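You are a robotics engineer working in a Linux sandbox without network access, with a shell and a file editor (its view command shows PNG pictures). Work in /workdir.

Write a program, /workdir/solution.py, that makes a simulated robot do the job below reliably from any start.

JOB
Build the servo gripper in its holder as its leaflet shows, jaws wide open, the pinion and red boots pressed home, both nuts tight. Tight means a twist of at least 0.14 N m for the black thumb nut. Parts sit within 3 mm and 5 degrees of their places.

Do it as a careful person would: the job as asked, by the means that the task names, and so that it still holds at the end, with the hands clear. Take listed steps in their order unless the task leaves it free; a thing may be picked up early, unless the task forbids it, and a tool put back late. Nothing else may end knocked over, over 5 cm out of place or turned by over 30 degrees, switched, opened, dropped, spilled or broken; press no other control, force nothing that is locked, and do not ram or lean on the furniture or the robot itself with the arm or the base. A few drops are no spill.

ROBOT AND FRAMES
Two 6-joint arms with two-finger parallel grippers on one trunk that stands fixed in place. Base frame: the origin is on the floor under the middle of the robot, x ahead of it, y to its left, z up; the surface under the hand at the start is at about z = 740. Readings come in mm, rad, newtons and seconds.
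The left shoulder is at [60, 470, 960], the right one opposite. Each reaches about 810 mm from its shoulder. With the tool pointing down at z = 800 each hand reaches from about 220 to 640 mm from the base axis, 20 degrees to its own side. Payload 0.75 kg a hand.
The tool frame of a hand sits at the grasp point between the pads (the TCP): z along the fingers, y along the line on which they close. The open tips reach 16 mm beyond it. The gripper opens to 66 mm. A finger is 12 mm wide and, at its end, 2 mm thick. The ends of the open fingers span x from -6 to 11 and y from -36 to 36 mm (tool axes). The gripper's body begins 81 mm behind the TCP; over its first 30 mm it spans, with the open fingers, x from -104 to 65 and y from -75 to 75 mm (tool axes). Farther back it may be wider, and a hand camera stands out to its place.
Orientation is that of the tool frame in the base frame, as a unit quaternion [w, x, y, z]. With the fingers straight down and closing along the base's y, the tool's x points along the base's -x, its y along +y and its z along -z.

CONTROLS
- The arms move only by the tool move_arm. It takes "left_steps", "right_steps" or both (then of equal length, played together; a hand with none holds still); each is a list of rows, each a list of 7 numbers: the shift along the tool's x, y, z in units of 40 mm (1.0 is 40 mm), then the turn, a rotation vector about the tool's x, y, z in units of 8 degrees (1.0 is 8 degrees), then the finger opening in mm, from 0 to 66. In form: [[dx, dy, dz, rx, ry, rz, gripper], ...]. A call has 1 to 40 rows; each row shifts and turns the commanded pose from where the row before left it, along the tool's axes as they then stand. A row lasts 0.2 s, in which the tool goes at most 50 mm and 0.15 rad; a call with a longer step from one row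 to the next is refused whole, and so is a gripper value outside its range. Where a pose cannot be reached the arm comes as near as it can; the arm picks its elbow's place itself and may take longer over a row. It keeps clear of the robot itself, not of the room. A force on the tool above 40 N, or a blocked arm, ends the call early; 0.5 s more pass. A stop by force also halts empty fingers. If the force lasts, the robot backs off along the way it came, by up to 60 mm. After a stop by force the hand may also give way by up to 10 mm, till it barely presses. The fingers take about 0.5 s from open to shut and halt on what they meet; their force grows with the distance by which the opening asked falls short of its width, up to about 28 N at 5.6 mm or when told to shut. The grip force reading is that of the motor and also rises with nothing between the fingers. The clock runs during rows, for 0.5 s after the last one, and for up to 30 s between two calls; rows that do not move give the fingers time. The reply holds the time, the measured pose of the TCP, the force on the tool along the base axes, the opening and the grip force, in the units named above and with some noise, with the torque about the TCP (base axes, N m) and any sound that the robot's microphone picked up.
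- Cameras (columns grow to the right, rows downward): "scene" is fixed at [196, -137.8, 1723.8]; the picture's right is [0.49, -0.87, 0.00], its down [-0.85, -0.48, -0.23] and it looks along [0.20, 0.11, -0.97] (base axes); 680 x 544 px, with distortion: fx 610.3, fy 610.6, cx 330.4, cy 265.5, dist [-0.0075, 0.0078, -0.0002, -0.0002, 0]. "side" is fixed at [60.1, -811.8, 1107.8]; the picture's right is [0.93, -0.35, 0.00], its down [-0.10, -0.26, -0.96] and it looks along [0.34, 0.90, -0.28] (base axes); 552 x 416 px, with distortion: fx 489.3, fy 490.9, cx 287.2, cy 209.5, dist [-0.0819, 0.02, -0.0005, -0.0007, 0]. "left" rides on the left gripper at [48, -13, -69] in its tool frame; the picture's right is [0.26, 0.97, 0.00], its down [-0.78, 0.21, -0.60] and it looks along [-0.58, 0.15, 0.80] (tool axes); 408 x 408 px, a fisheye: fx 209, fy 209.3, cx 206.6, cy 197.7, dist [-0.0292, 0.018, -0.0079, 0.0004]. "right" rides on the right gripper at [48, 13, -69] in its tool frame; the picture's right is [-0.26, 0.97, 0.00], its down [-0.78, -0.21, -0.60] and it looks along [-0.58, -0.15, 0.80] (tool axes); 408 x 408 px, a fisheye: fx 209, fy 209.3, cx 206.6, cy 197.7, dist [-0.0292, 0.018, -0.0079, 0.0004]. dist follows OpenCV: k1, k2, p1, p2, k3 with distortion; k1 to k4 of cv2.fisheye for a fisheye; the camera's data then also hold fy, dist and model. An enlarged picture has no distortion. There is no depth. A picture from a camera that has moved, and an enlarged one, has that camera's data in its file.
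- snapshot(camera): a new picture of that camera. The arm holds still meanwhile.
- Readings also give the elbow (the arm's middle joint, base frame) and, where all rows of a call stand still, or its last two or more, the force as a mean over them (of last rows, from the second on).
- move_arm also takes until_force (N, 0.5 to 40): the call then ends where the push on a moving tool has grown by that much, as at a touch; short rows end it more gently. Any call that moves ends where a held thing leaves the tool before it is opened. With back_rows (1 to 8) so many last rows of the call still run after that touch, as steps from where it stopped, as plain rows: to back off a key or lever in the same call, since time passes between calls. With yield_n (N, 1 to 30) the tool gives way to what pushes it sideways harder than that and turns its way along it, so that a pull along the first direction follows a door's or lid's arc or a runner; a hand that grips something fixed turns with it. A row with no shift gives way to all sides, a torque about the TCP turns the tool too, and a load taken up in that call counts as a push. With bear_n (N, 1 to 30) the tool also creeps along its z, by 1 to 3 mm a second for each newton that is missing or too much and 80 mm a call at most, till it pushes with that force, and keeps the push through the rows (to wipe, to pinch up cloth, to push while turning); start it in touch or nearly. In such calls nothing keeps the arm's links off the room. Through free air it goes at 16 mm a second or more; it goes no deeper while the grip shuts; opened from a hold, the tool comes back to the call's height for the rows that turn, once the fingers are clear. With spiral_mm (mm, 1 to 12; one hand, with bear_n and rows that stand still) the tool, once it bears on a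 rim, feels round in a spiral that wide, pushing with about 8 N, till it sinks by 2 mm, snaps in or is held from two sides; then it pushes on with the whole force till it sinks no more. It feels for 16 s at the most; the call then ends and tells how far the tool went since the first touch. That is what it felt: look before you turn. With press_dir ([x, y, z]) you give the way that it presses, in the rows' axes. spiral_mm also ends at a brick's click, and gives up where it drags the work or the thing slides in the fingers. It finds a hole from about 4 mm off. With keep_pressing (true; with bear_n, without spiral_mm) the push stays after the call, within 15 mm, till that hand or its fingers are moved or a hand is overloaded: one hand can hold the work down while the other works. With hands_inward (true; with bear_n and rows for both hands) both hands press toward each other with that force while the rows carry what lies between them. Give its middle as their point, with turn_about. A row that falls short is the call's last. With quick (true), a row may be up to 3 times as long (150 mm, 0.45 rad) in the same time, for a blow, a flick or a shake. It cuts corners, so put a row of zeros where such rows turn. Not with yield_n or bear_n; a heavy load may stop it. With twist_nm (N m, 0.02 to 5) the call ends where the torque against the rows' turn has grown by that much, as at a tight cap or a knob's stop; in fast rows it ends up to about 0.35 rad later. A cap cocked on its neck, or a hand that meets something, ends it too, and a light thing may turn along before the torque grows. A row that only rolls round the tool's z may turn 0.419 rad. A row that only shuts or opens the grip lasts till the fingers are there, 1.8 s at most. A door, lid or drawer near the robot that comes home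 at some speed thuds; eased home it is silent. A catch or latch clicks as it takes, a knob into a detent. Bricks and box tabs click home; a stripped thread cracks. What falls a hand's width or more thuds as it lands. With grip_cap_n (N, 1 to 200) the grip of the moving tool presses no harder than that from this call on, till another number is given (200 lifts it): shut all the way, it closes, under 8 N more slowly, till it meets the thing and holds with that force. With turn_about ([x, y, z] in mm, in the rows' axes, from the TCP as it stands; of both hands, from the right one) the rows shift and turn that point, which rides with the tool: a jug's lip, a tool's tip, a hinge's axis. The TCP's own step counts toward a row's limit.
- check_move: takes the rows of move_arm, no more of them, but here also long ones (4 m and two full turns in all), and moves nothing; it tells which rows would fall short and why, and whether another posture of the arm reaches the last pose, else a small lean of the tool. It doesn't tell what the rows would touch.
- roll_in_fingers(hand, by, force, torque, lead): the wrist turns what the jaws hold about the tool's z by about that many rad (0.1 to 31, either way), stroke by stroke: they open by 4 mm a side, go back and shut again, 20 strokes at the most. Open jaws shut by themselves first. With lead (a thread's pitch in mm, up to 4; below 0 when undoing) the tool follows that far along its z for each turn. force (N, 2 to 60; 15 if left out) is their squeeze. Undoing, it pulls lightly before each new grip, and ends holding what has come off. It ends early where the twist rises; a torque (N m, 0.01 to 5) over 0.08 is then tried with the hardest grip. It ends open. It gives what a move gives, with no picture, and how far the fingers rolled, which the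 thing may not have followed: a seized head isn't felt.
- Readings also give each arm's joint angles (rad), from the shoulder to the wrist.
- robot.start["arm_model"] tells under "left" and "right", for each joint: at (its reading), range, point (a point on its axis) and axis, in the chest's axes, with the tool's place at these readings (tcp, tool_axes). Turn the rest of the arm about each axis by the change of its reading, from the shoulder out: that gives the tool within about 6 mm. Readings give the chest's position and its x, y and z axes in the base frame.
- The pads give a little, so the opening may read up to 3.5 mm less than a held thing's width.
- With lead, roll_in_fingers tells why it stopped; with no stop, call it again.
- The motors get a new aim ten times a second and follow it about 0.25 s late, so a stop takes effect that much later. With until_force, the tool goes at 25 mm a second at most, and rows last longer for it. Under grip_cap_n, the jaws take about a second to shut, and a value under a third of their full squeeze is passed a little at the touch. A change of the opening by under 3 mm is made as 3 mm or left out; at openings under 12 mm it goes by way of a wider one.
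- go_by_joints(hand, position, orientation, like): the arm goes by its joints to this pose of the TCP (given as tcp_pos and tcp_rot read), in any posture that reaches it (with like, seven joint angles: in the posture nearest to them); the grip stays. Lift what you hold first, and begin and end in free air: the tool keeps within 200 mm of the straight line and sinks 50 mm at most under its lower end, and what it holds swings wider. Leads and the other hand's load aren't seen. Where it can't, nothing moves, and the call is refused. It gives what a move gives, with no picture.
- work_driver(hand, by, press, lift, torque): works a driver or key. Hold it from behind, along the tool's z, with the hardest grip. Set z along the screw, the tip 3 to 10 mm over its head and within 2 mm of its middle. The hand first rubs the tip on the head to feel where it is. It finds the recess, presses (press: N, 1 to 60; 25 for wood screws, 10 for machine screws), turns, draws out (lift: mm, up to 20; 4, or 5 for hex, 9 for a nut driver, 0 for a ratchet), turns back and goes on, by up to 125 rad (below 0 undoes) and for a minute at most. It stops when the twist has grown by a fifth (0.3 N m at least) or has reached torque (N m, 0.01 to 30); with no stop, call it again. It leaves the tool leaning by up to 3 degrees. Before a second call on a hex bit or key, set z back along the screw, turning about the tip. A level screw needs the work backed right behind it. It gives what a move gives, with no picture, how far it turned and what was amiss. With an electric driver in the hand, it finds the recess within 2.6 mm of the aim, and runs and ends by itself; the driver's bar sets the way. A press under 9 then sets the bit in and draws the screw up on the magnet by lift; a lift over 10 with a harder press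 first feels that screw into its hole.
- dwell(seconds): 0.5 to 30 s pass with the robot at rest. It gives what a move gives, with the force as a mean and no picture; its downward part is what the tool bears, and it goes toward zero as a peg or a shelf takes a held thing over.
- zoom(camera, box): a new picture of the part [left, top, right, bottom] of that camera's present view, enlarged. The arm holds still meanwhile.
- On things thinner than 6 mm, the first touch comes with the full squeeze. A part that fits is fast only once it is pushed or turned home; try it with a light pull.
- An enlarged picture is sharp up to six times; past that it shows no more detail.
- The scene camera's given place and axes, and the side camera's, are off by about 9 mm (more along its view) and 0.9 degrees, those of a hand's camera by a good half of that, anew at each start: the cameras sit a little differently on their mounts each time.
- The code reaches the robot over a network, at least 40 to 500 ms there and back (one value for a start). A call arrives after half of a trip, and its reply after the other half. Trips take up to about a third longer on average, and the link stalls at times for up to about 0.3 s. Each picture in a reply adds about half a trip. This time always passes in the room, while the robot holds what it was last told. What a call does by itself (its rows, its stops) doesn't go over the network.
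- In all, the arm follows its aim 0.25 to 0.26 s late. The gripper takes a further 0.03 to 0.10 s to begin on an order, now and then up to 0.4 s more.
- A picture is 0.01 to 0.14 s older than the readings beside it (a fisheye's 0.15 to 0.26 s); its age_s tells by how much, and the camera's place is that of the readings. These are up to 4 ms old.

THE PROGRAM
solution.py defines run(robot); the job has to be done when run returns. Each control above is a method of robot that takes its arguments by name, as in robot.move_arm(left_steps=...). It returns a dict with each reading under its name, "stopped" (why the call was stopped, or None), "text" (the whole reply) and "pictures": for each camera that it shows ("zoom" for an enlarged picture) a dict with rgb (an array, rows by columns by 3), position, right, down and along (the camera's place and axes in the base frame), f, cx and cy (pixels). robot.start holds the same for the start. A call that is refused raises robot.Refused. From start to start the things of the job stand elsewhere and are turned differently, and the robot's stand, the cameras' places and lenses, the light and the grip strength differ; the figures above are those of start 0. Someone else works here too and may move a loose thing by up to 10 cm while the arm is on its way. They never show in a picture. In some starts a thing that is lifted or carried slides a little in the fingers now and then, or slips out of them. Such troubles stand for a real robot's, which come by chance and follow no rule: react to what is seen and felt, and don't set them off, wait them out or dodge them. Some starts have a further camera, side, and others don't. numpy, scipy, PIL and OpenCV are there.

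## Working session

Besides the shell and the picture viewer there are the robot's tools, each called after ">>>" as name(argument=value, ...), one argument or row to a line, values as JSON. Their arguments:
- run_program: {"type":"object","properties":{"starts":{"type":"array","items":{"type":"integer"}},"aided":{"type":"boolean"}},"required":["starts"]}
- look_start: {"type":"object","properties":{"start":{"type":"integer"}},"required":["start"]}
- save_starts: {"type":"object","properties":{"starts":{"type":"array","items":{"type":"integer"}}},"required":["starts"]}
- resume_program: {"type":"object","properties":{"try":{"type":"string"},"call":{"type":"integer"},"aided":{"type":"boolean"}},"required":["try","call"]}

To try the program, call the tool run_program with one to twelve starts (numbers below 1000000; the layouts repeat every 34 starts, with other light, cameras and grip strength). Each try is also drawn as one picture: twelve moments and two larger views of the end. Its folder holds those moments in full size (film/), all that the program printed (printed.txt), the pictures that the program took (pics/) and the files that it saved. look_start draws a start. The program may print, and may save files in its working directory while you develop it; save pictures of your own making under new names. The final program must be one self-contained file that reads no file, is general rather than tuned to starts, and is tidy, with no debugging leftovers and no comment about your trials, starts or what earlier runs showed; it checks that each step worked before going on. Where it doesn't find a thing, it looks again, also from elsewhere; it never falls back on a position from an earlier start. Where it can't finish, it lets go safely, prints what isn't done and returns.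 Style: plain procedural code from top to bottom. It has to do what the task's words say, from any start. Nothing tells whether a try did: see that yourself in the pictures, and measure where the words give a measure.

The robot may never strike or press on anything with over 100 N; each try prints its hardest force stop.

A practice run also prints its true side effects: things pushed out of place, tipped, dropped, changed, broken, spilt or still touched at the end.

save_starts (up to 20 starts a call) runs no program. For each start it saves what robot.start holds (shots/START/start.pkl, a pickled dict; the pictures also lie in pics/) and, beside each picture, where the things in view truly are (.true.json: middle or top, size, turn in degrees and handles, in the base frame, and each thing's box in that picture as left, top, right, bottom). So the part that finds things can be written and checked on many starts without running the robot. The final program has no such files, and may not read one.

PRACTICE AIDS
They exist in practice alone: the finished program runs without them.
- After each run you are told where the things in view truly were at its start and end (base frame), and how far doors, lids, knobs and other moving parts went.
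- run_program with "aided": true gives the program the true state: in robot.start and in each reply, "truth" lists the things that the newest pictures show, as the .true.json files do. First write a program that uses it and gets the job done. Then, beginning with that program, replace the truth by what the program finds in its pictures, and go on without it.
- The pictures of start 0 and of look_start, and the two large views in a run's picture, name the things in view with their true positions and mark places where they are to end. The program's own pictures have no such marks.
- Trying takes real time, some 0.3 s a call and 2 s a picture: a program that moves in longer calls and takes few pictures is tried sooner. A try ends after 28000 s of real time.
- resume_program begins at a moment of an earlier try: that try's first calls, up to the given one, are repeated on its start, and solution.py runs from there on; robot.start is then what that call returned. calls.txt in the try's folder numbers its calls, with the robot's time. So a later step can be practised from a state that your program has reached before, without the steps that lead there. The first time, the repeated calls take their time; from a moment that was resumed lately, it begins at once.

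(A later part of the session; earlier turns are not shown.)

```bash
cd /workdir && ls && wc -l src/*.py && grep -n "" runs/050_start357/log.txt | sed -n '1,5p' && grep -nE "^\[?0?5(2[5-9]|3[0-9]|4[0-9]|5[0-6])" runs/050_start357/log.txt | cut -c1-260 | head -80
```

```text
__pycache__
base.py
build.py
dev0.py
dev_solution.py
devlib.py
drv_full.py
e1.py
e2.py
e3.py
e4.py
e5.py
e6.py
ed.py
exp_boot.py
exp_drag.py
exp_go.py
exp_nut.py
fake.py
final.py
final_039.py
fm.py
kin0.py
lay.py
lay2.py
lg.sh
lib0.py
lint.py
meas.py
mont.py
pic.py
pics
plot.py
pm.py
rec.py
rect.py
replay.py
runs
shots
show.py
solution.py
src
src_026
src_027
src_028
src_029
src_031
src_033
src_034
src_035
src_037
src_039
src_045
src_049
src_050
start0
stat1.py
stress.py
t1.py
t10.py
t100.py
t11.py
t12.py
t13.py
t14.py
t15.py
t16.py
t17.py
t18.py
t19.py
t2.py
t20.py
t21.py
t22.py
t23.py
t24.py
t25.py
t26.py
t27.py
t28.py
t29.py
t3.py
t30.py
t31.py
t32.py
t33.py
t4.py
t40.py
t41.py
t42.py
t43.py
t44.py
t45.py
t46.py
t47.py
t48.py
t49.py
t5.py
t50.py
t51.py
t52.py
t53.py
t54.py
t55.py
t56.py
t57.py
t58.py
t59.py
t6.py
t60.py
t61.py
t62.py
t63.py
t64.py
t65.py
t66.py
t67.py
t68.py
t69.py
t7.py
t70.py
t71.py
t72.py
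t73.py
t74.py
t75.py
t76.py
t77.py
t78.py
t79.py
t8.py
t80.py
t81.py
t82.py
t83.py
t84.py
t85.py
t86.py
t87.py
t88.py
t89.py
t9.py
t90.py
t91.py
t92.py
t93.py
t94.py
t95.py
t96.py
t97.py
t98.py
t99.py
v
zm.py
    98 src/a_geometry.py
   111 src/b_shapes.py
   135 src/c_models.py
   196 src/d_vision.py
    65 src/e_arm.py
   228 src/f_calibration.py
   295 src/g_motion.py
   331 src/h_planning.py
   490 src/i_survey.py
   281 src/j_handling.py
   384 src/k_steps.py
   152 src/l_nuts.py
   142 src/m_run.py
  2908 total
1:3 6 candidates holder [('0.93', array([480., 54.])), ('0.50', array([481., 29.])), ('0.42', array([479., 86.])), ('0.40', array([695., -134.]))]
2:4 6 examine holder False [('1.89', array([477.2, 53.7, 739.4, 0.1, 0.5, -90.1])), ('1.75', array([477.2, 53.7, 739.4, 0.5, -0.1, 89.9])), ('0.86', array([477.1, 61.7, 740.3, -0. , 0. , -0.1]))]
3:5 6 refine scene found 0.62 n 740 surprise 1.1 [-0.1 -0.1 -0.6 -0.4 0.5 0. ]
4:7 18 refine left found 0.69 n 165 surprise 9.5 [5.5 10.1 0.5 0.1 0.4 0.4]
5:8 18 refine left found 0.56 n 761 surprise 1.0 [7. 2.4 2.7 1.1 -1.2 2.7]
477:525 1026  aim [0.58 -0.55] [-1.1 1. -1.8] h 3.4
478:526 1027  aim [-1.53 0.34] [-0.9 1.6 -1.8] h 3.9
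479:527 1028  aim [1.19 0.44] [-0.8 0.8 -1.7] h 2.5
480:529 1031 peck (0, 0) 3.5 [-0.3 0.5 -1.4 1.2 0.6 1.7] [-5. -8. 6.]
481:530 1032 peck (0, 0) 6.0 [-0.8 0.1 -1.3 1.2 0.6 1.8] [-7. -8. 8.]
482:532 1032 in hand found 0.31 n 75 [-0.1 -0. 0. -0. -0.4 -0. ]
483:533 1032 refine right found 0.51 n 241 surprise 2.3 [-0.4 0.8 -0. 0. -0.1 0.1]
484:533 1032 felt [0. 0. -0.] height 6.8
485:533 1032 on the stud True [-0.6 -0.4 6.8 0.9 0.5 1.4] [([452.0, 46.0, 820.0], -3.0, 1, [812.0, 828.0]), ([518.0, 46.0, 814.0], -121.0, 0, [806.0, 822.0])]
486:533 1032 start thread [0. -37.5] [([452.0, 46.0, 820.0], -3.0, 1, [812.0, 828.0]), ([518.0, 46.0, 814.0], -121.0, 0, [806.0, 822.0])]
487:534 1037 started [-8. -12. 5.] [0.25 -0.12 0.14] [([452.0, 48.0, 821.0], -42.0, 2, [812.0, 829.0]), ([518.0, 47.0, 815.0], -120.0, 2, [807.0, 823.0])]
488:536 1041 opened [1.3 1.5 6.2] [6. 10. -3.]
489:540 1045 refine right found 0.27 n 317 surprise 1.0 [-0.8 -0.8 -0.1 -0.1 0.1 0.2]
490:541 1045 built nut right found 0.14 n 84 [3.3 -1.3 2.8 1.5 0.3 0. ]
491:544 1059 refine left found 0.21 n 381 surprise 3.0 [-0.9 -1.6 -0.9 -0.1 -0. 0.2]
492:545 1059 built nut left found 0.11 n 107 [2.5 0.3 2.2 -1.8 -0.8 -0. ]
493:547 1065 refine left found 0.21 n 387 surprise 0.9 [0.4 0.9 0.3 0.1 -0.1 0.2]
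494:548 1065 built nut left found 0.14 n 106 [-0.9 0. 3.5 -1.1 -0.6 -0. ]
495:548 1065 BUILD FAILED nut loose [([457.0, 46.0, 832.0], -41.0, 11, [822.0, 843.0]), ([520.0, 46.0, 814.0], -118.0, 11, [804.0, 825.0])]
496:551 1071 refine scene found 0.34 n 464 surprise 2.6 [0.1 0.8 0.1 -0. -0. 0.1]
497:551 1071 candidates nut [('0.02', array([501., 23.])), ('0.00', array([467., 214.])), ('0.00', array([533., -33.])), ('0.00', array([427., 130.]))]
498:551 1071 candidates nut [('0.55', array([542., -244.])), ('0.42', array([426., -318.])), ('0.33', array([213., -150.])), ('0.31', array([214., -90.]))]
499:552 1071 examine nut False [('0.39', array([539.7, -242.7, 740.5, -0. , -0. , 0. ]))]
500:553 1071 examine nut False [('0.77', array([426.9, -317.6, 740.1, 0. , 0. , -0. ]))]
501:554 1071 examine nut False [('0.39', array([213.1, -148.6, 740.3, 0. , -0. , 0. ]))]
502:556 1080 candidates nut [('0.00', array([599., 5.]))]
```

```bash
cd /workdir && cat src/l_nuts.py
```

```text
# ---------------------------------------------------------------------------
# Running a nut down. The studs lie too far off for a hand that points straight
# down, so the leaning hand swings about the stud's axis, stroke by stroke.
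# ---------------------------------------------------------------------------

PITCH, STROKE_GAP, TIGHT_TWIST = 1.0, 4.5, 0.14
STROKE_ANGLES = -np.arange(144) * 2.5 * DEG
POST_EDGES = block(-6, 6, -8, 8, 28, 49.5)["edges"][::2, :3]

# Grasps for the strokes. The high ones keep the fingers farther from the jaws' posts.
STROKE_GRASPS = (grasps_in(np.eye(4), [(0, 0, 8, 0, 21.4, 0)], np.arange(0, 56, 5))
                 + grasps_in(np.eye(4), [(2, 0, 10, 0, 21.4, 1.0)], np.arange(25, 51, 2.5)))


def post_room(work, tools, width):
    """For each pose of the tool, how far its fingers stay from the jaws' posts, shut and open."""
    posts = np.vstack([apply(holder_pose(work) @ part["seat"], POST_EDGES) for part in work["parts"]
                       if part["kind"] == "rack" and part["state"] == "built"])
    points = (posts - tools[:, None, :3, 3]) @ tools[:, :3, :3]
    points[..., 1] = np.abs(points[..., 1])
    rooms = [depth_outside(FINGERS[1]["solids"], points.reshape(-1, 3) - [0, half, 0])
             for half in (width / 2 - 0.5, width / 2 + STROKE_GAP)]
    return np.minimum(*rooms).reshape(len(tools), -1).min(axis=1)


def stroke_runs(work, arm, pose, grasp, room, reach=np.inf):
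    """Over two clockwise turns of a nut's pose, the unbroken runs of angles at which the grasp works."""
    nut = (SHAPES["nut"], pose)
    bodies = [body for body in obstacles(work) if body[0] is not nut[0] or np.linalg.norm((body[1] - pose)[:2, 3]) > 10]
    tools = np.array([pose @ turn_z(angle) @ grasp["pose"] for angle in STROKE_ANGLES])
    works = (posture_cost(arm, tools) < 6) & (post_room(work, tools, grasp["width"]) > room)
    works &= np.linalg.norm(wrist_of(arm, tools), axis=1) < reach
    for k in np.nonzero(works[::2])[0] * 2:
        works[k:k + 2] &= crowding_cost(work, bodies, nut, tools[k], grasp["width"] + 2 * STROKE_GAP) < 6
    joints, runs = joints_for(arm, tools), [[]]
    for turns, k in itertools.product((0, 1), range(len(tools))):
        if not works[k] or np.abs(joints[k] - joints[k - 1]).max() > 0.13:
            runs.append([])
        if works[k]:
            runs[-1].append(STROKE_ANGLES[k] - 2 * np.pi * turns)
    return runs


def stroke_range(work, arm, pose, grasp, room, reach=np.inf):
    return np.array(max(stroke_runs(work, arm, pose, grasp, room, reach), key=len))


def in_rows(angles):
    """A run of angles, thinned out to one for each row."""
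    return np.linspace(angles[0], angles[-1], (len(angles) + 1) // 3 + 1)


def best_stroke(work, pose):
    """The arm, the grasp and the angles for the widest strokes, up to half a turn; None if there is no room for any."""
    for room, reach, enough in ((3.5, 590, 12), (2.5, 592, 10), (1.2, 593, 7), (0.5, 595, 5), (0.5, np.inf, 3)):
        choices = [(arm, grasp, stroke_range(work, arm, pose, grasp, room, reach))
                   for arm in work["arms"].values() for grasp in STROKE_GRASPS]
        choices = [choice for choice in choices if len(choice[2]) > enough]
        note(room, sorted([(len(r) * 2.5 - 2.5, a["hand"][0], round(np.arccos(-g["pose"][2, 2]) / DEG, 1), round(apply(g["pose"], TIP)[0])) for a, g, r in choices])[::-1][:6])  #D
        if choices:
            merits = [np.log(min(len(angles), 85)) - 0.2 * grasp["cost"] for _, grasp, angles in choices]
            arm, grasp, angles = choices[np.argmax(merits)]
            return arm, grasp, in_rows(angles[max(len(angles) - 73, 0) // 2:][:73])
    return None


def stroke_path(arm, pose, grasp, angles):
    """Joint angles for the hand to follow the nut through these turns, down its thread."""
    poses = [lifted(pose, (angle - angles[0]) * PITCH / (2 * np.pi)) @ turn_z(angle) for angle in angles]
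    return np.array([reachable_joints(arm, turned @ grasp["pose"]) for turned in poses])


def start_thread(work, arm, seat):
    """Turn the nut that has just been set on its stud as far as the hand goes."""
    pose = holder_pose(work) @ lifted(seat, seat_miss(work, arm, seat)[2] - 3)
    angles = in_rows(np.append(0.0, stroke_runs(work, arm, lifted(pose, 3), arm["grasp"], 2.0)[0][1:85]))
    note("start thread", angles[[0, -1]] / DEG, truth("nut"))  #D
    follow(work, arm, stroke_path(arm, pose, {"pose": inverse(arm["in hand"])}, angles))
    note("started", arm["force"].round(), arm["torque"], truth("nut"))  #D


def feel_stroke(work, arm, path, step, idle=None):
    """Follow a stroke so many rows at a time. Gives the twist after each piece, and whether the nut was firm.

    It is firm when the twist exceeds that of the idle stroke, or when the fingers walk off it.
    """
    twists = []
    for first in range(1, len(path), step):
        piece = path[first:first + step]
        stopped = follow(work, arm, piece)
        twists.append(arm["torque"][2])
        walked = np.linalg.norm(miss(work, arm, tool_pose(arm, piece[-1]))[0][:2])
        note("  piece", "%.2f idle %.2f walked %.1f" % (twists[-1], -9 if idle is None else idle[len(twists) - 1], walked), arm["opening"], arm["force"].round(), [t[1] for t in truth("nut")], [t[3][0] for t in truth("nut")], [t[0][1] for t in truth("rack")])  #D
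        if idle is not None and (stopped or walked > 4 or twists[-1] - idle[len(twists) - 1] > TIGHT_TWIST):
            return twists, True
    return twists, False


def tighten(work, part, firm_strokes):
    """Turn a nut down till so many strokes in a row have found it firm. Tells whether it is tight on its seat."""
    stroke = best_stroke(work, holder_pose(work) @ part["seat"])
    if stroke is None:
        return False
    arm, grasp, angles = stroke
    opening, drop = grasp["width"] + 2 * STROKE_GAP, (angles[0] - angles[-1]) * PITCH / (2 * np.pi)

    def nut_pose(height):
        return holder_pose(work) @ lifted(part["seat"], height)

    def tool_at(height, angle):
        return nut_pose(height) @ turn_z(angle) @ grasp["pose"]

    make_room(work, arm)
    travel(work, arm, tool_at(34, angles[0]), opening)
    look_at_housing(work, arm["hand"])
    height = part["height"]
    note("tighten", arm["hand"], describe(grasp), angles[[0, -1]] / DEG, height)  #D
    sink(work, arm, tool_at(height, angles[0]), (12, 4, 0))
    idle, firm, turned = None, 0, 0.0
    while firm < firm_strokes and turned < part["height"] + 3.5:
        if not any(settle(work, arm, tool_at(height, angles[0]), ()) for _ in range(3)):
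            break
        near_seat = height < 2.0
        if near_seat and idle is None:
            idle = feel_stroke(work, arm, stroke_path(arm, nut_pose(height), grasp, angles), 4)[0]
            reached = len(angles) - 1
        else:
            arm["bound"] = True
            if not -4.5 < grip(work, arm, "nut") - grasp["width"] < 1.5:
                break
            level = height - miss(work, arm, tool_at(height, angles[0]))[0][2] - 1.5
            path = stroke_path(arm, nut_pose(level), grasp, angles)
            twists, is_firm = feel_stroke(work, arm, path, 4 if near_seat else len(path), idle)
            reached = min(4 * len(twists), len(angles) - 1) if near_seat else len(angles) - 1
            firm = firm + 1 if is_firm else 0
            turned += drop * max(reached / (len(angles) - 1), 0.3)
            height = max(height - drop * reached / (len(angles) - 1), 0)
            set_grip(work, arm, opening)
            arm["bound"] = False
        if firm < firm_strokes:
            if np.abs(miss(work, arm, tool_at(height, angles[reached]))[0][:2]).max() > 2.5:
                nudge(work, arm, tool_at(height, angles[reached]))
            follow(work, arm, stroke_path(arm, nut_pose(height), grasp, angles)[reached - 1::-1])
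            note("back", miss(work, arm, tool_at(height, angles[0]))[0].round(1), arm["force"].round(), [t[1] for t in truth("nut")])  #D
    let_go(work, arm, grasp["width"] + 1)
    housing_touched(work)
    off = look_at_seated(work, arm["hand"], part)
    peek(work, "tightened")  #D
    part["height"] = height if off is None else max(off[2], 0)
    if not is_seated("nut", off) and firm < firm_strokes:
        lose(part)
    return firm >= firm_strokes and part["height"] < 2.5
```

```bash
cd /workdir && cat src/k_steps.py
```

```text
# ---------------------------------------------------------------------------
# Building in
# ---------------------------------------------------------------------------

JAW_OPEN, BOOT_HEIGHT = 39.6, 29.6

# How far from the housing's middle a jaw is looked for, since a touch slides it inward.
JAW_PLACES = (20, 25, 30, 35, 40)

# How high over its seat a nut stands on its stud: with the stud's tip in its hole, and on its rim.
NUT_ON_STUD = (6.2, 7.1)

# The leaflet's steps in their order, with each part's seat in the housing's frame.
STEPS = [("servo", shift(10, 0, 7.7)), ("plate", shift(0, 0, 45)), ("pinion", shift(0, 0, 45.5)),
         ("rack", shift(JAW_OPEN, 0, 49)), ("rack", turn_z(np.pi) @ shift(JAW_OPEN, 0, 49)), ("cover", shift(0, 0, 57)),
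         ("nut", shift(0, STUD_Y, 65)), ("nut", shift(0, -STUD_Y, 65)),
         ("boot", shift(JAW_OPEN, 0, 49 + BOOT_HEIGHT)), ("boot", turn_z(np.pi) @ shift(JAW_OPEN, 0, 49 + BOOT_HEIGHT))]

# For each kind: how high over its seat it first touches, how far it has to sink from there to be in,
# and how high and at how many degrees it may stand once it is let go.
ENTRY = {"servo": 25.5, "plate": 28, "pinion": 4.5, "rack": 9, "cover": 16, "nut": 8, "boot": 20.5}
ENTERED = {kind: 4.2 for kind in ENTRY} | {"pinion": 2.6}
STANDS_HIGH = {kind: 2.8 for kind in ENTRY} | {"plate": 5.5, "pinion": 4.5, "nut": 9.5, "boot": 14}
LEANS = {kind: 4.5 for kind in ENTRY} | {"plate": 8, "nut": 9, "boot": 9}

# Where the fingertips may press a part home, and with how many newtons, one after the other.
PRESS_POINTS = {kind: [(0, 0, SHAPES[kind]["high"][2])] for kind in ("pinion", "boot")}
PRESS_POINTS["plate"] = [(x, y, 4) for x in (-26, 26) for y in (-STUD_Y, 0, STUD_Y)]
PRESS_FORCES = {kind: (10, 15, 20, 24, 28, 31) for kind in PRESS_POINTS} | {"plate": (8, 12)}

# For each kind: how truly it has to be aimed in mm, and how far from its middle that still counts.
FITS = {"servo": (0.3, 20), "plate": (0.25, 33), "pinion": (0.25, 12), "rack": (0.3, 35), "cover": (0.25, 33),
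        "nut": (0.25, 0), "boot": (0.5, 10)}
OFFSETS = [(0, 0), (0, 0), (0.8, 0), (-0.8, 0), (0, 0.8), (0, -0.8), (1.1, 1.1), (-1.1, -1.1), (1.1, -1.1), (-1.1, 1.1)]


def over_seat(work, arm, seat, height):
    return carrying_to(arm, lifted(holder_pose(work) @ seat, height))


def seat_miss(work, arm, seat):
    """How the held part lies against its seat, along the holder's axes."""
    pose = inverse(holder_pose(work)) @ true_tool(work, arm) @ arm["in hand"]
    return np.concatenate([pose[:3, 3] - seat[:3, 3], to_six(pose @ inverse(seat))[3:]])


def look_at_built(work, camera, part, slides, heights):
    """How a part that was built in lies against its seat, along the seat's axes, or None if it is not seen there.

    It is looked for at each of the slides along its seat, and at each of the heights over it.
    """
    kind, pose = part["kind"], holder_pose(work) @ part["seat"]
    shifts = [shift(along, 0, height) for height in heights for along in slides]
    view = take_view(work, camera, np.vstack([apply(pose @ off, SHAPES[kind]["corners"]) for off in shifts]), 8)
    to_camera = inverse(true_camera(work, view))
    screens = hand_screens(work, view) + placed(to_camera @ holder_pose(work), built_bodies(work, but=part))
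    pivot = to_camera @ pose
    starts = [about(pivot, off) for off in shifts]
    if kind == "plate":
        starts += [about(pivot, shift(0, 0, 2.5) @ tilt(side * 4 * DEG)) for tilt in (turn_x, turn_y) for side in SIDES]
    doubt = spread([2 + np.ptp(slides), 1.0, 1.5 + max(heights)], 2)
    fit = locate(view, [(SHAPES[kind], pivot)], pivot, doubt, screens, starts, 4, 3 + len(starts) // 2,
                 colour_weigher(work, view, part))
    note("built", kind, camera, "found %.2f n %d" % (fit["found"], fit["count"]), six(from_six(fit["six"])))  #D
    sketch(view, "built", [(SHAPES[kind], fit["motion"] @ pivot)], screens)  #D
    return fit["six"] if fit["found"] > EDGES_NEEDED[kind] and fit["count"] > 20 else None


def look_at_seated(work, camera, part):
    """Like look_at_built, for a part that may still stand high."""
    look_at_housing(work, camera)
    slides = (0, -6, 6) if part["kind"] in ("rack", "boot") else (0,)
    return look_at_built(work, camera, part, slides, np.arange(0, STANDS_HIGH[part["kind"]], 3.5))


def is_seated(kind, off):
    """Whether a part that lies so far off its seat is in it, if not yet pressed or screwed home or slid open."""
    if off is None:
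        return False
    along = 14 if kind in ("rack", "boot") else 2.8
    turned = abs(off[5]) if SYMMETRY[kind] <= 2 else 0
    return (abs(off[0]) < along and abs(off[1]) < 2.8 and -4 < off[2] < STANDS_HIGH[kind]
            and max(np.hypot(*off[3:5]), turned) < LEANS[kind] * DEG)


def lies_flat(off):
    return off is not None and off[2] < 1.5 and np.hypot(*off[3:5]) < 1.5 * DEG


def confirm_seated(work, arm, part):
    """Like look_at_seated. Where the first view has the part off its seat, two more views have their say."""
    offs = [look_at_seated(work, arm["hand"], part)]
    for swing in () if is_seated(part["kind"], offs[0]) else (35, -35):
        camera = go_and_look(work, (holder_pose(work) @ part["seat"])[:3, 3], swing, 100)
        offs.append(look_at_seated(work, camera, part) if camera else None)
    seen = [off for off in offs if off is not None]
    return np.median(seen, axis=0) if len(seen) > len(offs) / 2 else None


def jaw_parts(work, seat):
    """The rack and the boot that are built in on the seat's side."""
    return [part for part in work["parts"] if part["state"] == "built" and part["kind"] in ("rack", "boot")
            and part["seat"][0, 3] * seat[0, 3] > 0]


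def jaw_place(work, camera, seat, places=()):
    """Look how far out the jaw on the seat's side has slid, and keep that in mind. Gives how far, or None.

    It counts only if it is seen near where it was, or near one of the given places.
    """
    parts = sorted(jaw_parts(work, seat), key=lambda part: part["kind"])
    way, was = parts[0]["seat"][0, [0, 3]]
    slides = np.array([0] + [way * (np.sign(was) * place - was) for place in places])
    off = look_at_built(work, camera, parts[0], slides, (0,))
    if off is None or np.abs(off[0] - slides).min() > 3 or not is_seated(parts[0]["kind"], np.append(0, off[1:])):
        return None
    place = min(abs((parts[0]["seat"] @ from_six(off))[0, 3]), JAW_OPEN + 1.2)
    for part in parts:
        part["seat"] = shift(np.sign(seat[0, 3]) * place - part["seat"][0, 3], 0, 0) @ part["seat"]
    return place


def find_jaw(work, seat):
    """Like jaw_place, from the scene camera and else from a hand."""
    make_room(work)
    look_at_housing(work, "scene")
    place = jaw_place(work, "scene", seat, JAW_PLACES)
    for swing in (0, 40, -40):
        camera = go_and_look(work, (holder_pose(work) @ seat)[:3, 3], swing, 100) if place is None else None
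        if camera:
            look_at_housing(work, camera)
            place = jaw_place(work, camera, seat, JAW_PLACES)
    return place


def seat_now(work, kind, seat):
    """A boot's seat goes with its rack."""
    if kind != "boot":
        return seat
    return shift(jaw_parts(work, seat)[0]["seat"][0, 3] - seat[0, 3], 0, 0) @ seat


def look_again(work, arm, seat, mm, degrees):
    """Look at the held part and at where it is to go. Tells whether it is still held so that it can go there."""
    seen = look_in_hand(work, arm, mm, degrees)
    look_at_housing(work, arm["hand"])
    let_go_at = lifted(seat, NUT_ON_STUD[0] * (arm["holds"]["kind"] == "nut"))
    return seen and hold_for(work, arm, holder_pose(work) @ let_go_at, may_turn=False)[0] < 29


def stands_upright(work, arm, seat):
    """Whether the held part is still in line with its seat; one that catches on a rim turns in the fingers."""
    return np.linalg.norm(seat_miss(work, arm, seat)[3:5]) < 12 * DEG


def bring_over(work, arm, seat):
    """Bring the held part close over its seat. Gives the seat, turned as the hand needs it; None if it can't go in."""
    kind, (cost, pose) = arm["holds"]["kind"], hold_for(work, arm, holder_pose(work) @ seat)
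    if cost > 29:
        return None
    angles = stroke_range(work, arm, lifted(pose, 5), arm["grasp"], 3.0) if kind == "nut" else []
    seat = inverse(holder_pose(work)) @ pose @ turn_z(angles[len(angles) // 4] if len(angles) else 0)
    travel(work, arm, over_seat(work, arm, seat, ENTRY[kind] + 22))
    if not look_again(work, arm, seat, 2.5, 4):
        return None
    if kind == "boot":
        jaw_place(work, arm["hand"], seat)
        seat = seat_now(work, kind, seat)
    sink(work, arm, over_seat(work, arm, seat, ENTRY[kind]), (11,), arm["in hand"][:3, 3])
    return seat if look_again(work, arm, seat, 0.6, 1) else None


def peck(work, arm, seat, offset):
    """One try to get the held part started in its seat, so far off the seat's axis. Tells whether it went in."""
    kind, point = arm["holds"]["kind"], arm["in hand"][:3, 3]
    pose = over_seat(work, arm, shift(*offset, 0) @ seat, ENTRY[kind])
    take_aim(work, arm, pose, point, *FITS[kind])
    arm["bound"] = True
    for depth in (3.5, 6.0) if kind == "nut" else (3.5, 6.0, None):
        if depth:
            swing_by(work, arm, miss(work, arm, pose, point)[0][2] - depth, point)
        else:
            rub(work, arm, pose, point, FITS[kind][1])
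        note("peck", offset, depth, six(from_six(seat_miss(work, arm, lifted(seat, ENTRY[kind])))), arm["force"].round())  #D
        if miss(work, arm, pose, point)[0][2] > ENTERED[kind]:
            return True
    return kind == "nut"


def feel_distance(work, arm, seat):
    """The camera judges poorly how far off a held nut is. Its known height as it rests on the stud tells better."""
    height = seat_miss(work, arm, seat)[2]
    sight = middle_of("nut", arm["in hand"]) - true_mount(work, arm)[:3, 3]
    felt = sight * (np.clip(height, *NUT_ON_STUD) - height) / (true_tool(work, arm)[2, :3] @ sight)
    if np.linalg.norm(felt) < 4:
        arm["felt"], arm["in hand"] = arm["felt"] + felt, shift(felt) @ arm["in hand"]
    note("felt", felt.round(1), "height %.1f" % height)  #D


def slide_down(work, arm, seat):
    """Lower a part that has gone in for as far as it slides. Gives its height over the seat."""
    kind, point = arm["holds"]["kind"], arm["in hand"][:3, 3]
    height, stalls = seat_miss(work, arm, seat)[2], 0
    while height > 0.3 and stalls < 3:
        before = height
        nudge(work, arm, over_seat(work, arm, seat, max(height - 6, -3.5)), point)
        height = seat_miss(work, arm, seat)[2]
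        note("slid", six(from_six(seat_miss(work, arm, seat))), arm["force"].round())  #D
        if before - height < 1.5 and height < (6 if kind == "boot" else 2.5):
            break
        if before - height < 1.5:
            rub(work, arm, over_seat(work, arm, seat, 0), point, FITS[kind][1], 4.0)
            height, stalls = seat_miss(work, arm, seat)[2], stalls + 1
            note("rubbed", six(from_six(seat_miss(work, arm, seat))), arm["force"].round())  #D
    return height


def draw_out(work, arm, seat):
    """Lift the held part clear of its seat again."""
    kind, point = arm["holds"]["kind"], arm["in hand"][:3, 3]
    ease_off(work, arm)
    height = seat_miss(work, arm, seat)[2]
    pose = over_seat(work, arm, seat, height) if stands_upright(work, arm, seat) else true_tool(work, arm)
    for up in np.arange(6, ENTRY[kind] - height, 6):
        nudge(work, arm, lifted(pose, up), point)
    swing_by(work, arm, ENTRY[kind] + 5 - seat_miss(work, arm, seat)[2], point)
    arm["bound"] = False


def lower_in(work, arm, seat):
    """Get the held part into its seat. Tells whether it went down far enough."""
    kind = arm["holds"]["kind"]
    for offset in OFFSETS:
        sink(work, arm, over_seat(work, arm, seat, ENTRY[kind]), (5,), arm["in hand"][:3, 3])
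        entered = peck(work, arm, seat, offset)
        housing_touched(work)
        peek(work, "peck")  #D
        if entered:
            look_again(work, arm, seat, 0.6, 1.5)
            entered = stands_upright(work, arm, seat)
        if entered and kind == "nut":
            feel_distance(work, arm, seat)
            entered = np.hypot(*seat_miss(work, arm, seat)[:2]) < 1.4
            note("on the stud", entered, six(from_six(seat_miss(work, arm, seat))), truth("nut"))  #D
        elif entered:
            entered = slide_down(work, arm, seat) < STANDS_HIGH[kind]
        if entered and kind == "boot":
            look_again(work, arm, seat, 0.6, 1.5)
            entered = is_seated(kind, seat_miss(work, arm, seat))
            note("on the post", entered, six(from_six(seat_miss(work, arm, seat))), truth("boot"))  #D
        if entered:
            return True
        draw_out(work, arm, seat)
        if not look_again(work, arm, seat, 1.0, 3):
            break
    return False


def press_till_snap(work, arm, home, point, forces, least):
    """Press harder and harder till a snap has been heard, and with so many newtons at least.

    It ends early where the point sinks past its place at the tool's home pose, and so has nothing under it.
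    """
    for newtons in forces:
        if newtons > least and "snap" in work["heard"] or miss(work, arm, home, point)[0][2] > 7:
            break
        if press_down(work, arm, newtons, point):
            break
        note("pressed", newtons, apply(inverse(holder_pose(work)) @ true_tool(work, arm), point).round(1), arm["force"], repr(work["heard"]))  #D


def push_outward(work, arm, tool, seat):
    """Slide the jaw that the fingers hold against its end stop. The tool's pose is that for a jaw at JAW_OPEN."""
    for beyond in (1.5, 3.5):
        nudge(work, arm, shift(holder_pose(work)[:3, 0] * np.sign(seat[0, 3]) * beyond) @ tool)
        note("opened out", apply(inverse(holder_pose(work)), -miss(work, arm, tool)[0] + holder_pose(work)[:3, 3]).round(1), arm["force"].round())  #D


def wide_open(seat):
    """The seat of a rack or a boot with its jaw wide open."""
    return shift(np.sign(seat[0, 3]) * JAW_OPEN - seat[0, 3], 0, 0) @ seat


def build_in(work, arm, seat):
    """Put the held part into its seat and let go of it. If it does not go in, the hand keeps it."""
    part = arm["holds"]
    kind, seat = part["kind"], bring_over(work, arm, seat)
    work["heard"] = ""
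    if seat is None or not lower_in(work, arm, seat @ shift(-1.2 * (kind == "rack"), 0, 0)):
        return
    if kind in ("pinion", "boot"):
        forces = (8, 12, 16) if kind == "pinion" else (7,)
        press_till_snap(work, arm, over_seat(work, arm, seat, 0), arm["in hand"][:3, 3], forces, 16)
        ease_off(work, arm)
    if kind in ("rack", "boot"):
        seat = wide_open(seat)
        push_outward(work, arm, over_seat(work, arm, seat, seat_miss(work, arm, seat)[2] - 1), seat)
    if kind == "nut":
        start_thread(work, arm, seat)
    let_go(work, arm, max(arm["width"], arm["grasp"]["width"] - 1))
    part.update(state="built", seat=seat, pose=holder_pose(work) @ seat, snapped="snap" in work["heard"])
    peek(work, "let go")  #D
    part["off"] = confirm_seated(work, arm, part)
    part["home"] = lies_flat(part["off"]) if kind == "plate" else part["snapped"] and kind == "pinion"
    if not is_seated(kind, part["off"]):
        lose(part)


def pressing_hand(work, part, point):
    """The arm that best presses on a point of a built part, and its tool's pose in the part's frame."""
    pose = holder_pose(work) @ part["seat"]
    own, bodies = (SHAPES[part["kind"]], lifted(pose, -2)), obstacles(work, but=part)
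    grasps = grasps_in(shift(point), [(0, 0, 0, heading, 0, 0) for heading in range(0, 360, 20)], np.arange(0, 51, 10))
    choices = [(posture_cost(arm, pose @ grasp["pose"]) + 3 * grasp["cost"], arm, grasp["pose"])
               for arm in work["arms"].values() for grasp in grasps]
    choices.sort(key=lambda choice: choice[0])
    return min(choices[:40], key=lambda choice: choice[0] + crowding_cost(work, bodies, own, pose @ choice[2], 0))[1:]


def push_home(work, part):
    """Press a part that stands in its seat home with the shut fingertips, where it is highest. Tells whether it is."""
    kind = part["kind"]
    point = max(PRESS_POINTS[kind], key=lambda point: apply(from_six(part["off"]), point)[2] - 0.01 * abs(point[1]))
    arm, in_part = pressing_hand(work, part, point)
    make_room(work, arm)
    travel(work, arm, lifted(holder_pose(work) @ part["seat"] @ in_part, 38), 0)
    off = look_at_seated(work, arm["hand"], part)
    off = np.zeros(6) if off is None else off
    tool = holder_pose(work) @ part["seat"] @ shift(off[0], 0, 0) @ in_part
    height, work["heard"] = max(apply(from_six(off), point)[2] - point[2], 0), "snap" if part["snapped"] else ""
    sink(work, arm, tool, (height + 14, height + 5))
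    arm["bound"] = True
    sink(work, arm, tool, np.arange(height, -3, -3))
    press_till_snap(work, arm, tool, TIP, PRESS_FORCES[kind], 20)
    height = -miss(work, arm, tool)[0][2]
    peek(work, "pushed")  #D
    ease_off(work, arm)
    arm["bound"] = False
    housing_touched(work)
    glide(work, arm, within_reach(arm, lifted(tool, 35)), 8.0)
    note("pushed", height, repr(work["heard"]), truth(kind))  #D
    part["snapped"] = "snap" in work["heard"]
    if kind != "plate" and height > -3:
        return height < (3.0 if part["snapped"] else 0.8)
    part["off"] = confirm_seated(work, arm, part)
    if not is_seated(kind, part["off"]):
        lose(part)
    return kind == "plate" and lies_flat(part["off"])


def open_jaw(work, part):
    """Take a jaw by its post or its boot and slide it wide open."""
    holds, seated = holds_for(work, part), holder_pose(work) @ part["seat"]
    costs = hold_costs(work, part, seated, APPROACH_GAP - 1, ("build",)) + [grasp["cost"] for _, grasp in holds]
    if costs.min() == np.inf:
        return
    arm, grasp = holds[np.argmin(costs)]
    pose = best_hold(work, arm, part["kind"], seated, grasp, obstacles(work, but=part), APPROACH_GAP - 1)[1]
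    in_seat = inverse(seated) @ pose @ grasp["pose"]
    make_room(work, arm)
    travel(work, arm, lifted(pose @ grasp["pose"], LOOK_HEIGHT), min(grasp["width"] + 2 * APPROACH_GAP, WIDE_OPEN))
    look_at_housing(work, arm["hand"])
    jaw_place(work, arm["hand"], part["seat"])
    if settle(work, arm, holder_pose(work) @ part["seat"] @ in_seat, (24, 14, 5, 0)):
        arm["bound"] = True
        grip(work, arm, part["kind"])
        push_outward(work, arm, holder_pose(work) @ wide_open(part["seat"]) @ in_seat, part["seat"])
        housing_touched(work)
    let_go(work, arm, grasp["width"])


def keep_open(work, part):
    """See to it that a jaw is wide open. Tells whether it is."""
    for tries_left in (2, 1, 0):
        place = find_jaw(work, part["seat"])
        note("jaw", place, truth("rack"), truth("holder"))  #D
        if place is None:
            lose(part)
            return False
        if place > JAW_OPEN - (0.8 if tries_left == 2 else 1.5):
            return True
        if tries_left:
            open_jaw(work, part)
    return False
```

```bash
cd /workdir && cat src/g_motion.py
```

```text
# ---------------------------------------------------------------------------
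# Moving. A joint stands still until its command leads it by the friction band,
# so each command is sent that far ahead, in the direction that the joint goes.
# ---------------------------------------------------------------------------

FRICTION_BAND = np.array([0.002, 0.0165, 0.006, 0.003, 0.004, 0.003])
RESTING_LEAD = FRICTION_BAND * [1, 0.7, 1, 1, 1, 1]
STIFFNESS = np.array([75, 245, 225, 60, 70, 10]) * 1000.0
LANDING_SCATTER = np.array([0.0008, 0.001, 0.004, 0.002, 0.0015, 0.002])
SAFE_REACH = 592.0
WIDE_OPEN = 66.0
ROW_UNITS = np.array([40, 40, 40, 8 * DEG, 8 * DEG, 8 * DEG])


class Slipped(Exception):
    """The part has left the fingers."""


def point_slopes(arm, joints, point):
    """The Jacobian for a point that rides with the tool."""
    slopes = jacobian(arm, joints)
    slopes[:3] += np.cross(slopes[3:].T, tool_pose(arm, joints)[:3, :3] @ point).T
    return slopes


def pressing_lead(arm, newtons, point=TIP):
    """How far each command has to lead its joint for the point to press straight down."""
    return -newtons * point_slopes(arm, arm["joints"], point)[2] / STIFFNESS


def send(work, arm, commands, openings, **options):
    """Play joint commands, one to a row. Gives why it stopped, or None.

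    Rows are relative, so the arm's slack (how far its command leads it) is kept count of.
    Unless the hand is bound by what it touches, the slack lies within the friction band.
    """
    before = arm["joints"]
    poses = [tool_pose(arm, joints) for joints in [before + arm["slack"], *commands]]
    rows = []
    for start, end, opening in zip(poses, poses[1:], np.broadcast_to(openings, len(commands))):
        step = to_six(inverse(start) @ end)
        count = int(max(np.linalg.norm(step[:3]) / 48, np.linalg.norm(step[3:]) / 0.14)) + 1
        stages = [between(start, end, share) for share in np.linspace(0, 1, count + 1)]
        rows += [[*map(float, to_six(inverse(a) @ b) / ROW_UNITS), float(np.clip(opening, 0, WIDE_OPEN))]
                 for a, b in zip(stages, stages[1:])]
    for first in range(0, len(rows), 40):
        reply = work["robot"].move_arm(**{arm["hand"] + "_steps": rows[first:first + 40]}, **options)
        for each in work["arms"].values():
            take_readings(each, reply)
        work["heard"] += reply.get("heard") or ""
        if reply["stopped"]:
            break
    arm["grip"], arm["slack"] = rows[-1][6], commands[-1] - arm["joints"]
    if reply["stopped"]:
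        arm["slack"] = pressing_lead(arm, max(arm["force"][2], 0))
    if arm["force"][2] < 9 and not arm["bound"]:
        arm["slack"] = np.clip(arm["slack"], -FRICTION_BAND, FRICTION_BAND)
    if arm["holds"] and arm["grip"] == 0:
        if arm["opening"] < arm["width"] / 2 or "left the tool" in (reply["stopped"] or ""):
            raise Slipped
    return reply["stopped"]


def leads_for(arm, path):
    """For each step of a path in joint angles, the lead that overcomes the friction."""
    lead, leads = np.clip(arm["slack"], -RESTING_LEAD, RESTING_LEAD), []
    for row in range(1, len(path)):
        ahead = path[min(row + 1, len(path) - 1)] - path[row - 1]
        lead = np.where(np.abs(ahead) > 0.0003, np.sign(ahead) * FRICTION_BAND, lead)
        leads.append(lead)
    return np.array(leads)


def follow(work, arm, path, opening=None):
    """Go through true joint angles, one to a row."""
    path = np.vstack([arm["joints"], np.array(path) - joint_errors(work, arm)])
    leads = leads_for(arm, path)
    stopped = send(work, arm, path[1:] + leads, arm["grip"] if opening is None else opening)
    if not stopped and arm["force"][2] < 6.5 and not arm["bound"]:
        went_far = np.abs(path[-1] - path[0]).max() > 0.25
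        trust = np.clip(np.abs(arm["joints"] - path[0]) / 0.012, 0, 0.6) + 0.4 * went_far
        arm["slack"] += trust * (leads[-1] - arm["slack"])
    return stopped


def paced(arm, joints_at, pace, least=1):
    """Joint angles along a way that runs from 0 to 1, at no more than pace mm a row, eased at both ends."""
    shares = np.linspace(0, 1, 25)
    joints = np.unwrap([joints_at(share) for share in shares], axis=0)
    poses = [tool_pose(arm, q) for q in joints]
    steps = np.array([to_six(inverse(a) @ b) for a, b in zip(poses, poses[1:])])
    effort = np.max([np.linalg.norm(steps[:, :3], axis=1) / pace,
                     np.linalg.norm(steps[:, 3:], axis=1) / min(0.115, pace / 150),
                     np.abs(np.diff(joints, axis=0)).max(axis=1) / 0.2], axis=0)
    effort = np.concatenate([[0], np.cumsum(effort + 1e-9)])
    speeds = np.ones(max(least, int(np.ceil(effort[-1] + (1 if effort[-1] > 3 else 0)))))
    speeds[[0, -1]] = 0.5 if effort[-1] > 3 else 1
    along = np.interp(np.cumsum(speeds) / speeds.sum() * effort[-1], effort, shares)
    return np.column_stack([np.interp(along, shares, column) for column in joints.T])


def within_reach(arm, pose, reach=SAFE_REACH):
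    """The pose, drawn level toward the shoulder as far as the reach needs."""
    wrist = wrist_of(arm, pose)
    excess = np.hypot(*wrist[:2]) - np.sqrt(max(reach ** 2 - wrist[2] ** 2, 1))
    return shift(-max(excess, 0) * unit(wrist * [1, 1, 0])) @ pose


def reachable_joints(arm, pose):
    return joints_for(arm, within_reach(arm, pose, UPPER_ARM + FOREARM - 3))


def straight(arm, start, end, pace):
    return paced(arm, lambda share: reachable_joints(arm, between(start, end, share)), pace)


def glide(work, arm, pose, pace, opening=None):
    """Straight to a true pose of the tool."""
    return follow(work, arm, straight(arm, true_tool(work, arm), pose, pace), opening)


def miss(work, arm, pose, point=None):
    """How far the point (by default between the fingertips) and the tool's turn are from the pose."""
    tool, point = true_tool(work, arm), TIP if point is None else point
    return apply(pose, point) - apply(tool, point), to_six(pose @ inverse(tool))[3:]


def sparing_step(arm, slopes, wanted):
    """The joint step for a small motion. A joint that moves lands a little off, so any that can be spared stays put."""
    choices = []
    for moving in itertools.product((0, 1), repeat=6):
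        free = slopes * moving
        step = np.linalg.solve(free.T @ free + 900 * np.eye(6), free.T @ wanted)
        scatter = LANDING_SCATTER * np.where(step * arm["slack"] > 0, 1.0, 1.5) * np.linalg.norm(free, axis=0)
        choices.append((np.sum((slopes @ step - wanted) ** 2) + np.sum(scatter ** 2), step))
    return min(choices, key=lambda choice: choice[0])[1]


def nudge(work, arm, pose, point=TIP, pace=5.0):
    """A short move."""
    joints, scale = true_joints(work, arm), 1 / np.array([0.4, 0.4, 1.0, 0.7 * DEG, 0.7 * DEG, 0.4 * DEG])
    offset, angle = miss(work, arm, pose, point)
    step = sparing_step(arm, point_slopes(arm, joints, point) * scale[:, None], np.concatenate([offset, angle]) * scale)
    if np.abs(step).max() > 0.06:
        return glide(work, arm, pose, pace)
    count = int(np.linalg.norm(offset) / pace) + 1
    return follow(work, arm, [joints + step * (row + 1) / count for row in range(count)])


def take_aim(work, arm, pose, point, mm, radius):
    """Hover where a stroke of the shoulder alone leads to the pose, true to so many mm within the radius."""
    scale = np.array([1 / mm, 1 / mm, 0, 0.25 / mm / DEG, 0.25 / mm / DEG, radius / mm])
    for attempt in range(12):
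        joints = true_joints(work, arm)
        slopes, wanted = point_slopes(arm, joints, point), np.concatenate(miss(work, arm, pose, point))
        swing = slopes[:, 1] / slopes[2, 1]
        left_over = (wanted - swing * wanted[2]) * scale
        note(" aim", (wanted - swing * wanted[2])[:2].round(2), (wanted[3:] / DEG).round(1), "h %.1f" % -wanted[2])  #D
        if np.linalg.norm(left_over) < 1.2 + 0.12 * attempt and 1 < -wanted[2] < 8:
            return
        step = sparing_step(arm, (slopes - np.outer(swing, slopes[2])) * scale[:, None], left_over)
        height = slopes[2] @ step - wanted[2]
        if not 2 < height < 7:
            step[1] = (4 - height) / slopes[2, 1]
        follow(work, arm, [joints + step])


def swing_by(work, arm, height, point):
    """Up or down by the shoulder alone, which keeps the tool on one arc."""
    joints, count = true_joints(work, arm), int(abs(height) / 3) + 1
    step = np.eye(6)[1] * height / point_slopes(arm, joints, point)[2, 1]
    return follow(work, arm, [joints + step * (row + 1) / count for row in range(count)])


def rub(work, arm, pose, point, radius, newtons=3.0):
    """Bear down lightly and circle in on the pose. The shoulder only presses; the other joints steer."""
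    joints, steers = true_joints(work, arm), np.array([1, 0, 1, 1, 1, 1])
    scale = np.array([1, 1, 3, 30, 30, 10 + radius])
    slopes = point_slopes(arm, joints, point) * steers * scale[:, None]
    offset, angle = miss(work, arm, pose, point)
    path = [arm["joints"]]
    for row in range(24):
        circling = 2.2 * (1 - row / 23) * np.array([np.cos(1.1 * row), np.sin(1.1 * row)])
        wanted = np.array([*(offset[:2] + circling), 0, 0, 0, angle[2]]) * scale
        path.append(arm["joints"] + np.linalg.solve(slopes.T @ slopes + 300 * np.eye(6), slopes.T @ wanted))
    leads = np.where(steers, leads_for(arm, np.array(path)), FRICTION_BAND) + pressing_lead(arm, newtons, point)
    return send(work, arm, path[1:] + leads, arm["grip"])


def sink(work, arm, pose, heights, point=TIP):
    """Down to heights over a pose, stage by stage, till something is in the way."""
    for height in heights:
        stopped = nudge(work, arm, lifted(pose, height), point)
        note("sink", height, miss(work, arm, lifted(pose, height), point)[0].round(1), arm["force"].round())  #D
        if stopped or arm["force"][2] > 9:
            break


def settle(work, arm, pose, heights):
    """Like sink, and on till the fingertips are at the pose. Tells whether they got there."""
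    sink(work, arm, pose, heights)
    for _ in range(3):
        offset = miss(work, arm, pose)[0]
        if arm["force"][2] > 9 or np.abs(offset).max() < 1.6:
            break
        nudge(work, arm, pose)
        note("settle", miss(work, arm, pose)[0].round(1), arm["force"].round())  #D
    return arm["force"][2] <= 9 and np.abs(miss(work, arm, pose)[0]).max() < 3


def set_grip(work, arm, opening, rows=1, **options):
    send(work, arm, [arm["joints"] + arm["slack"]] * rows, opening, **options)
    return arm["opening"]


def press_down(work, arm, newtons, point):
    """Press straight down where the hand is."""
    arm["bound"] = True
    lead = pressing_lead(arm, newtons, point)
    start, end = arm["joints"] + arm["slack"], arm["joints"] + lead + np.sign(lead) * FRICTION_BAND * [0, 1, 0, 0, 0, 0]
    return send(work, arm, [(start + end) / 2, end, end], arm["grip"])


def ease_off(work, arm):
    """Take back whatever push the hand has, without moving it."""
    send(work, arm, [arm["joints"] + arm["slack"] * share for share in (0.5, 0)], arm["grip"])


def lowest_point(arm, pose):
    points = [HAND_CORNERS, finger_points(arm["opening"])]
    if arm["holds"]:
        points.append(apply(arm["in hand"], SHAPES[arm["holds"]["kind"]]["corners"]))
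    return (np.vstack(points) @ pose[2, :3]).min() + pose[2, 3]


def travel_height(work):
    tops = [apply(pose, shape["corners"])[:, 2].max() for shape, pose in built_bodies(work)]
    return table_height(work) + max(tops) + 18


def at_travel_height(work, arm, pose):
    return within_reach(arm, lifted(pose, max(0.0, travel_height(work) - lowest_point(arm, pose))))


def rise(work, arm):
    """Straight up till hand and load clear everything on the table."""
    for _ in range(3):
        start = true_tool(work, arm)
        if lowest_point(arm, start) > travel_height(work) - 7:
            break
        glide(work, arm, at_travel_height(work, arm, start), 18.0)


def travel(work, arm, pose, opening=None):
    """Up, over by the joints, and down to the pose."""
    rise(work, arm)
    first, last = at_travel_height(work, arm, true_tool(work, arm)), at_travel_height(work, arm, pose)
    begin, end = reachable_joints(arm, first), reachable_joints(arm, last)
    loosen(work, arm, end)
    begin[5] += 2 * np.pi * np.round((true_joints(work, arm)[5] - begin[5]) / (2 * np.pi))

    def over(share):
        joints = begin + share * (end - begin)
        raised_joints = reachable_joints(arm, at_travel_height(work, arm, tool_pose(arm, joints)))
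        return joints + wrap(raised_joints - joints)

    legs = [paced(arm, over, 38.0)]
    if np.linalg.norm(last[:3, 3] - pose[:3, 3]) > 1:
        legs.append(straight(arm, last, pose, 18.0))
    stopped = follow(work, arm, np.vstack([*legs, legs[-1][-1]]), opening)
    if stopped or np.linalg.norm(miss(work, arm, pose)[0]) > 12:  #D
        note("TRAVEL SHORT", stopped, miss(work, arm, pose))  #D
    return stopped


def tool_along(heading, lean, flipped=False):
    """The tool pointing down, leaning toward the heading; flipped, its camera is on the upper side."""
    return turn_z(heading) @ turn_y(np.pi - lean) @ turn_z(np.pi * flipped)


def park(work, arm):
    """Out of the way of the other arm and of the scene camera."""
    place = arm["shoulder"] + [235, 0, 70]
    pose = shift(place) @ tool_along(0, 0)
    if np.linalg.norm(true_tool(work, arm)[:3, 3] - place) > 40:
        travel(work, arm, pose, None if arm["holds"] else WIDE_OPEN)


def make_room(work, arm=None):
    """Park every arm but the given one."""
    for other in work["arms"].values():
        if other is not arm:
            park(work, other)
```

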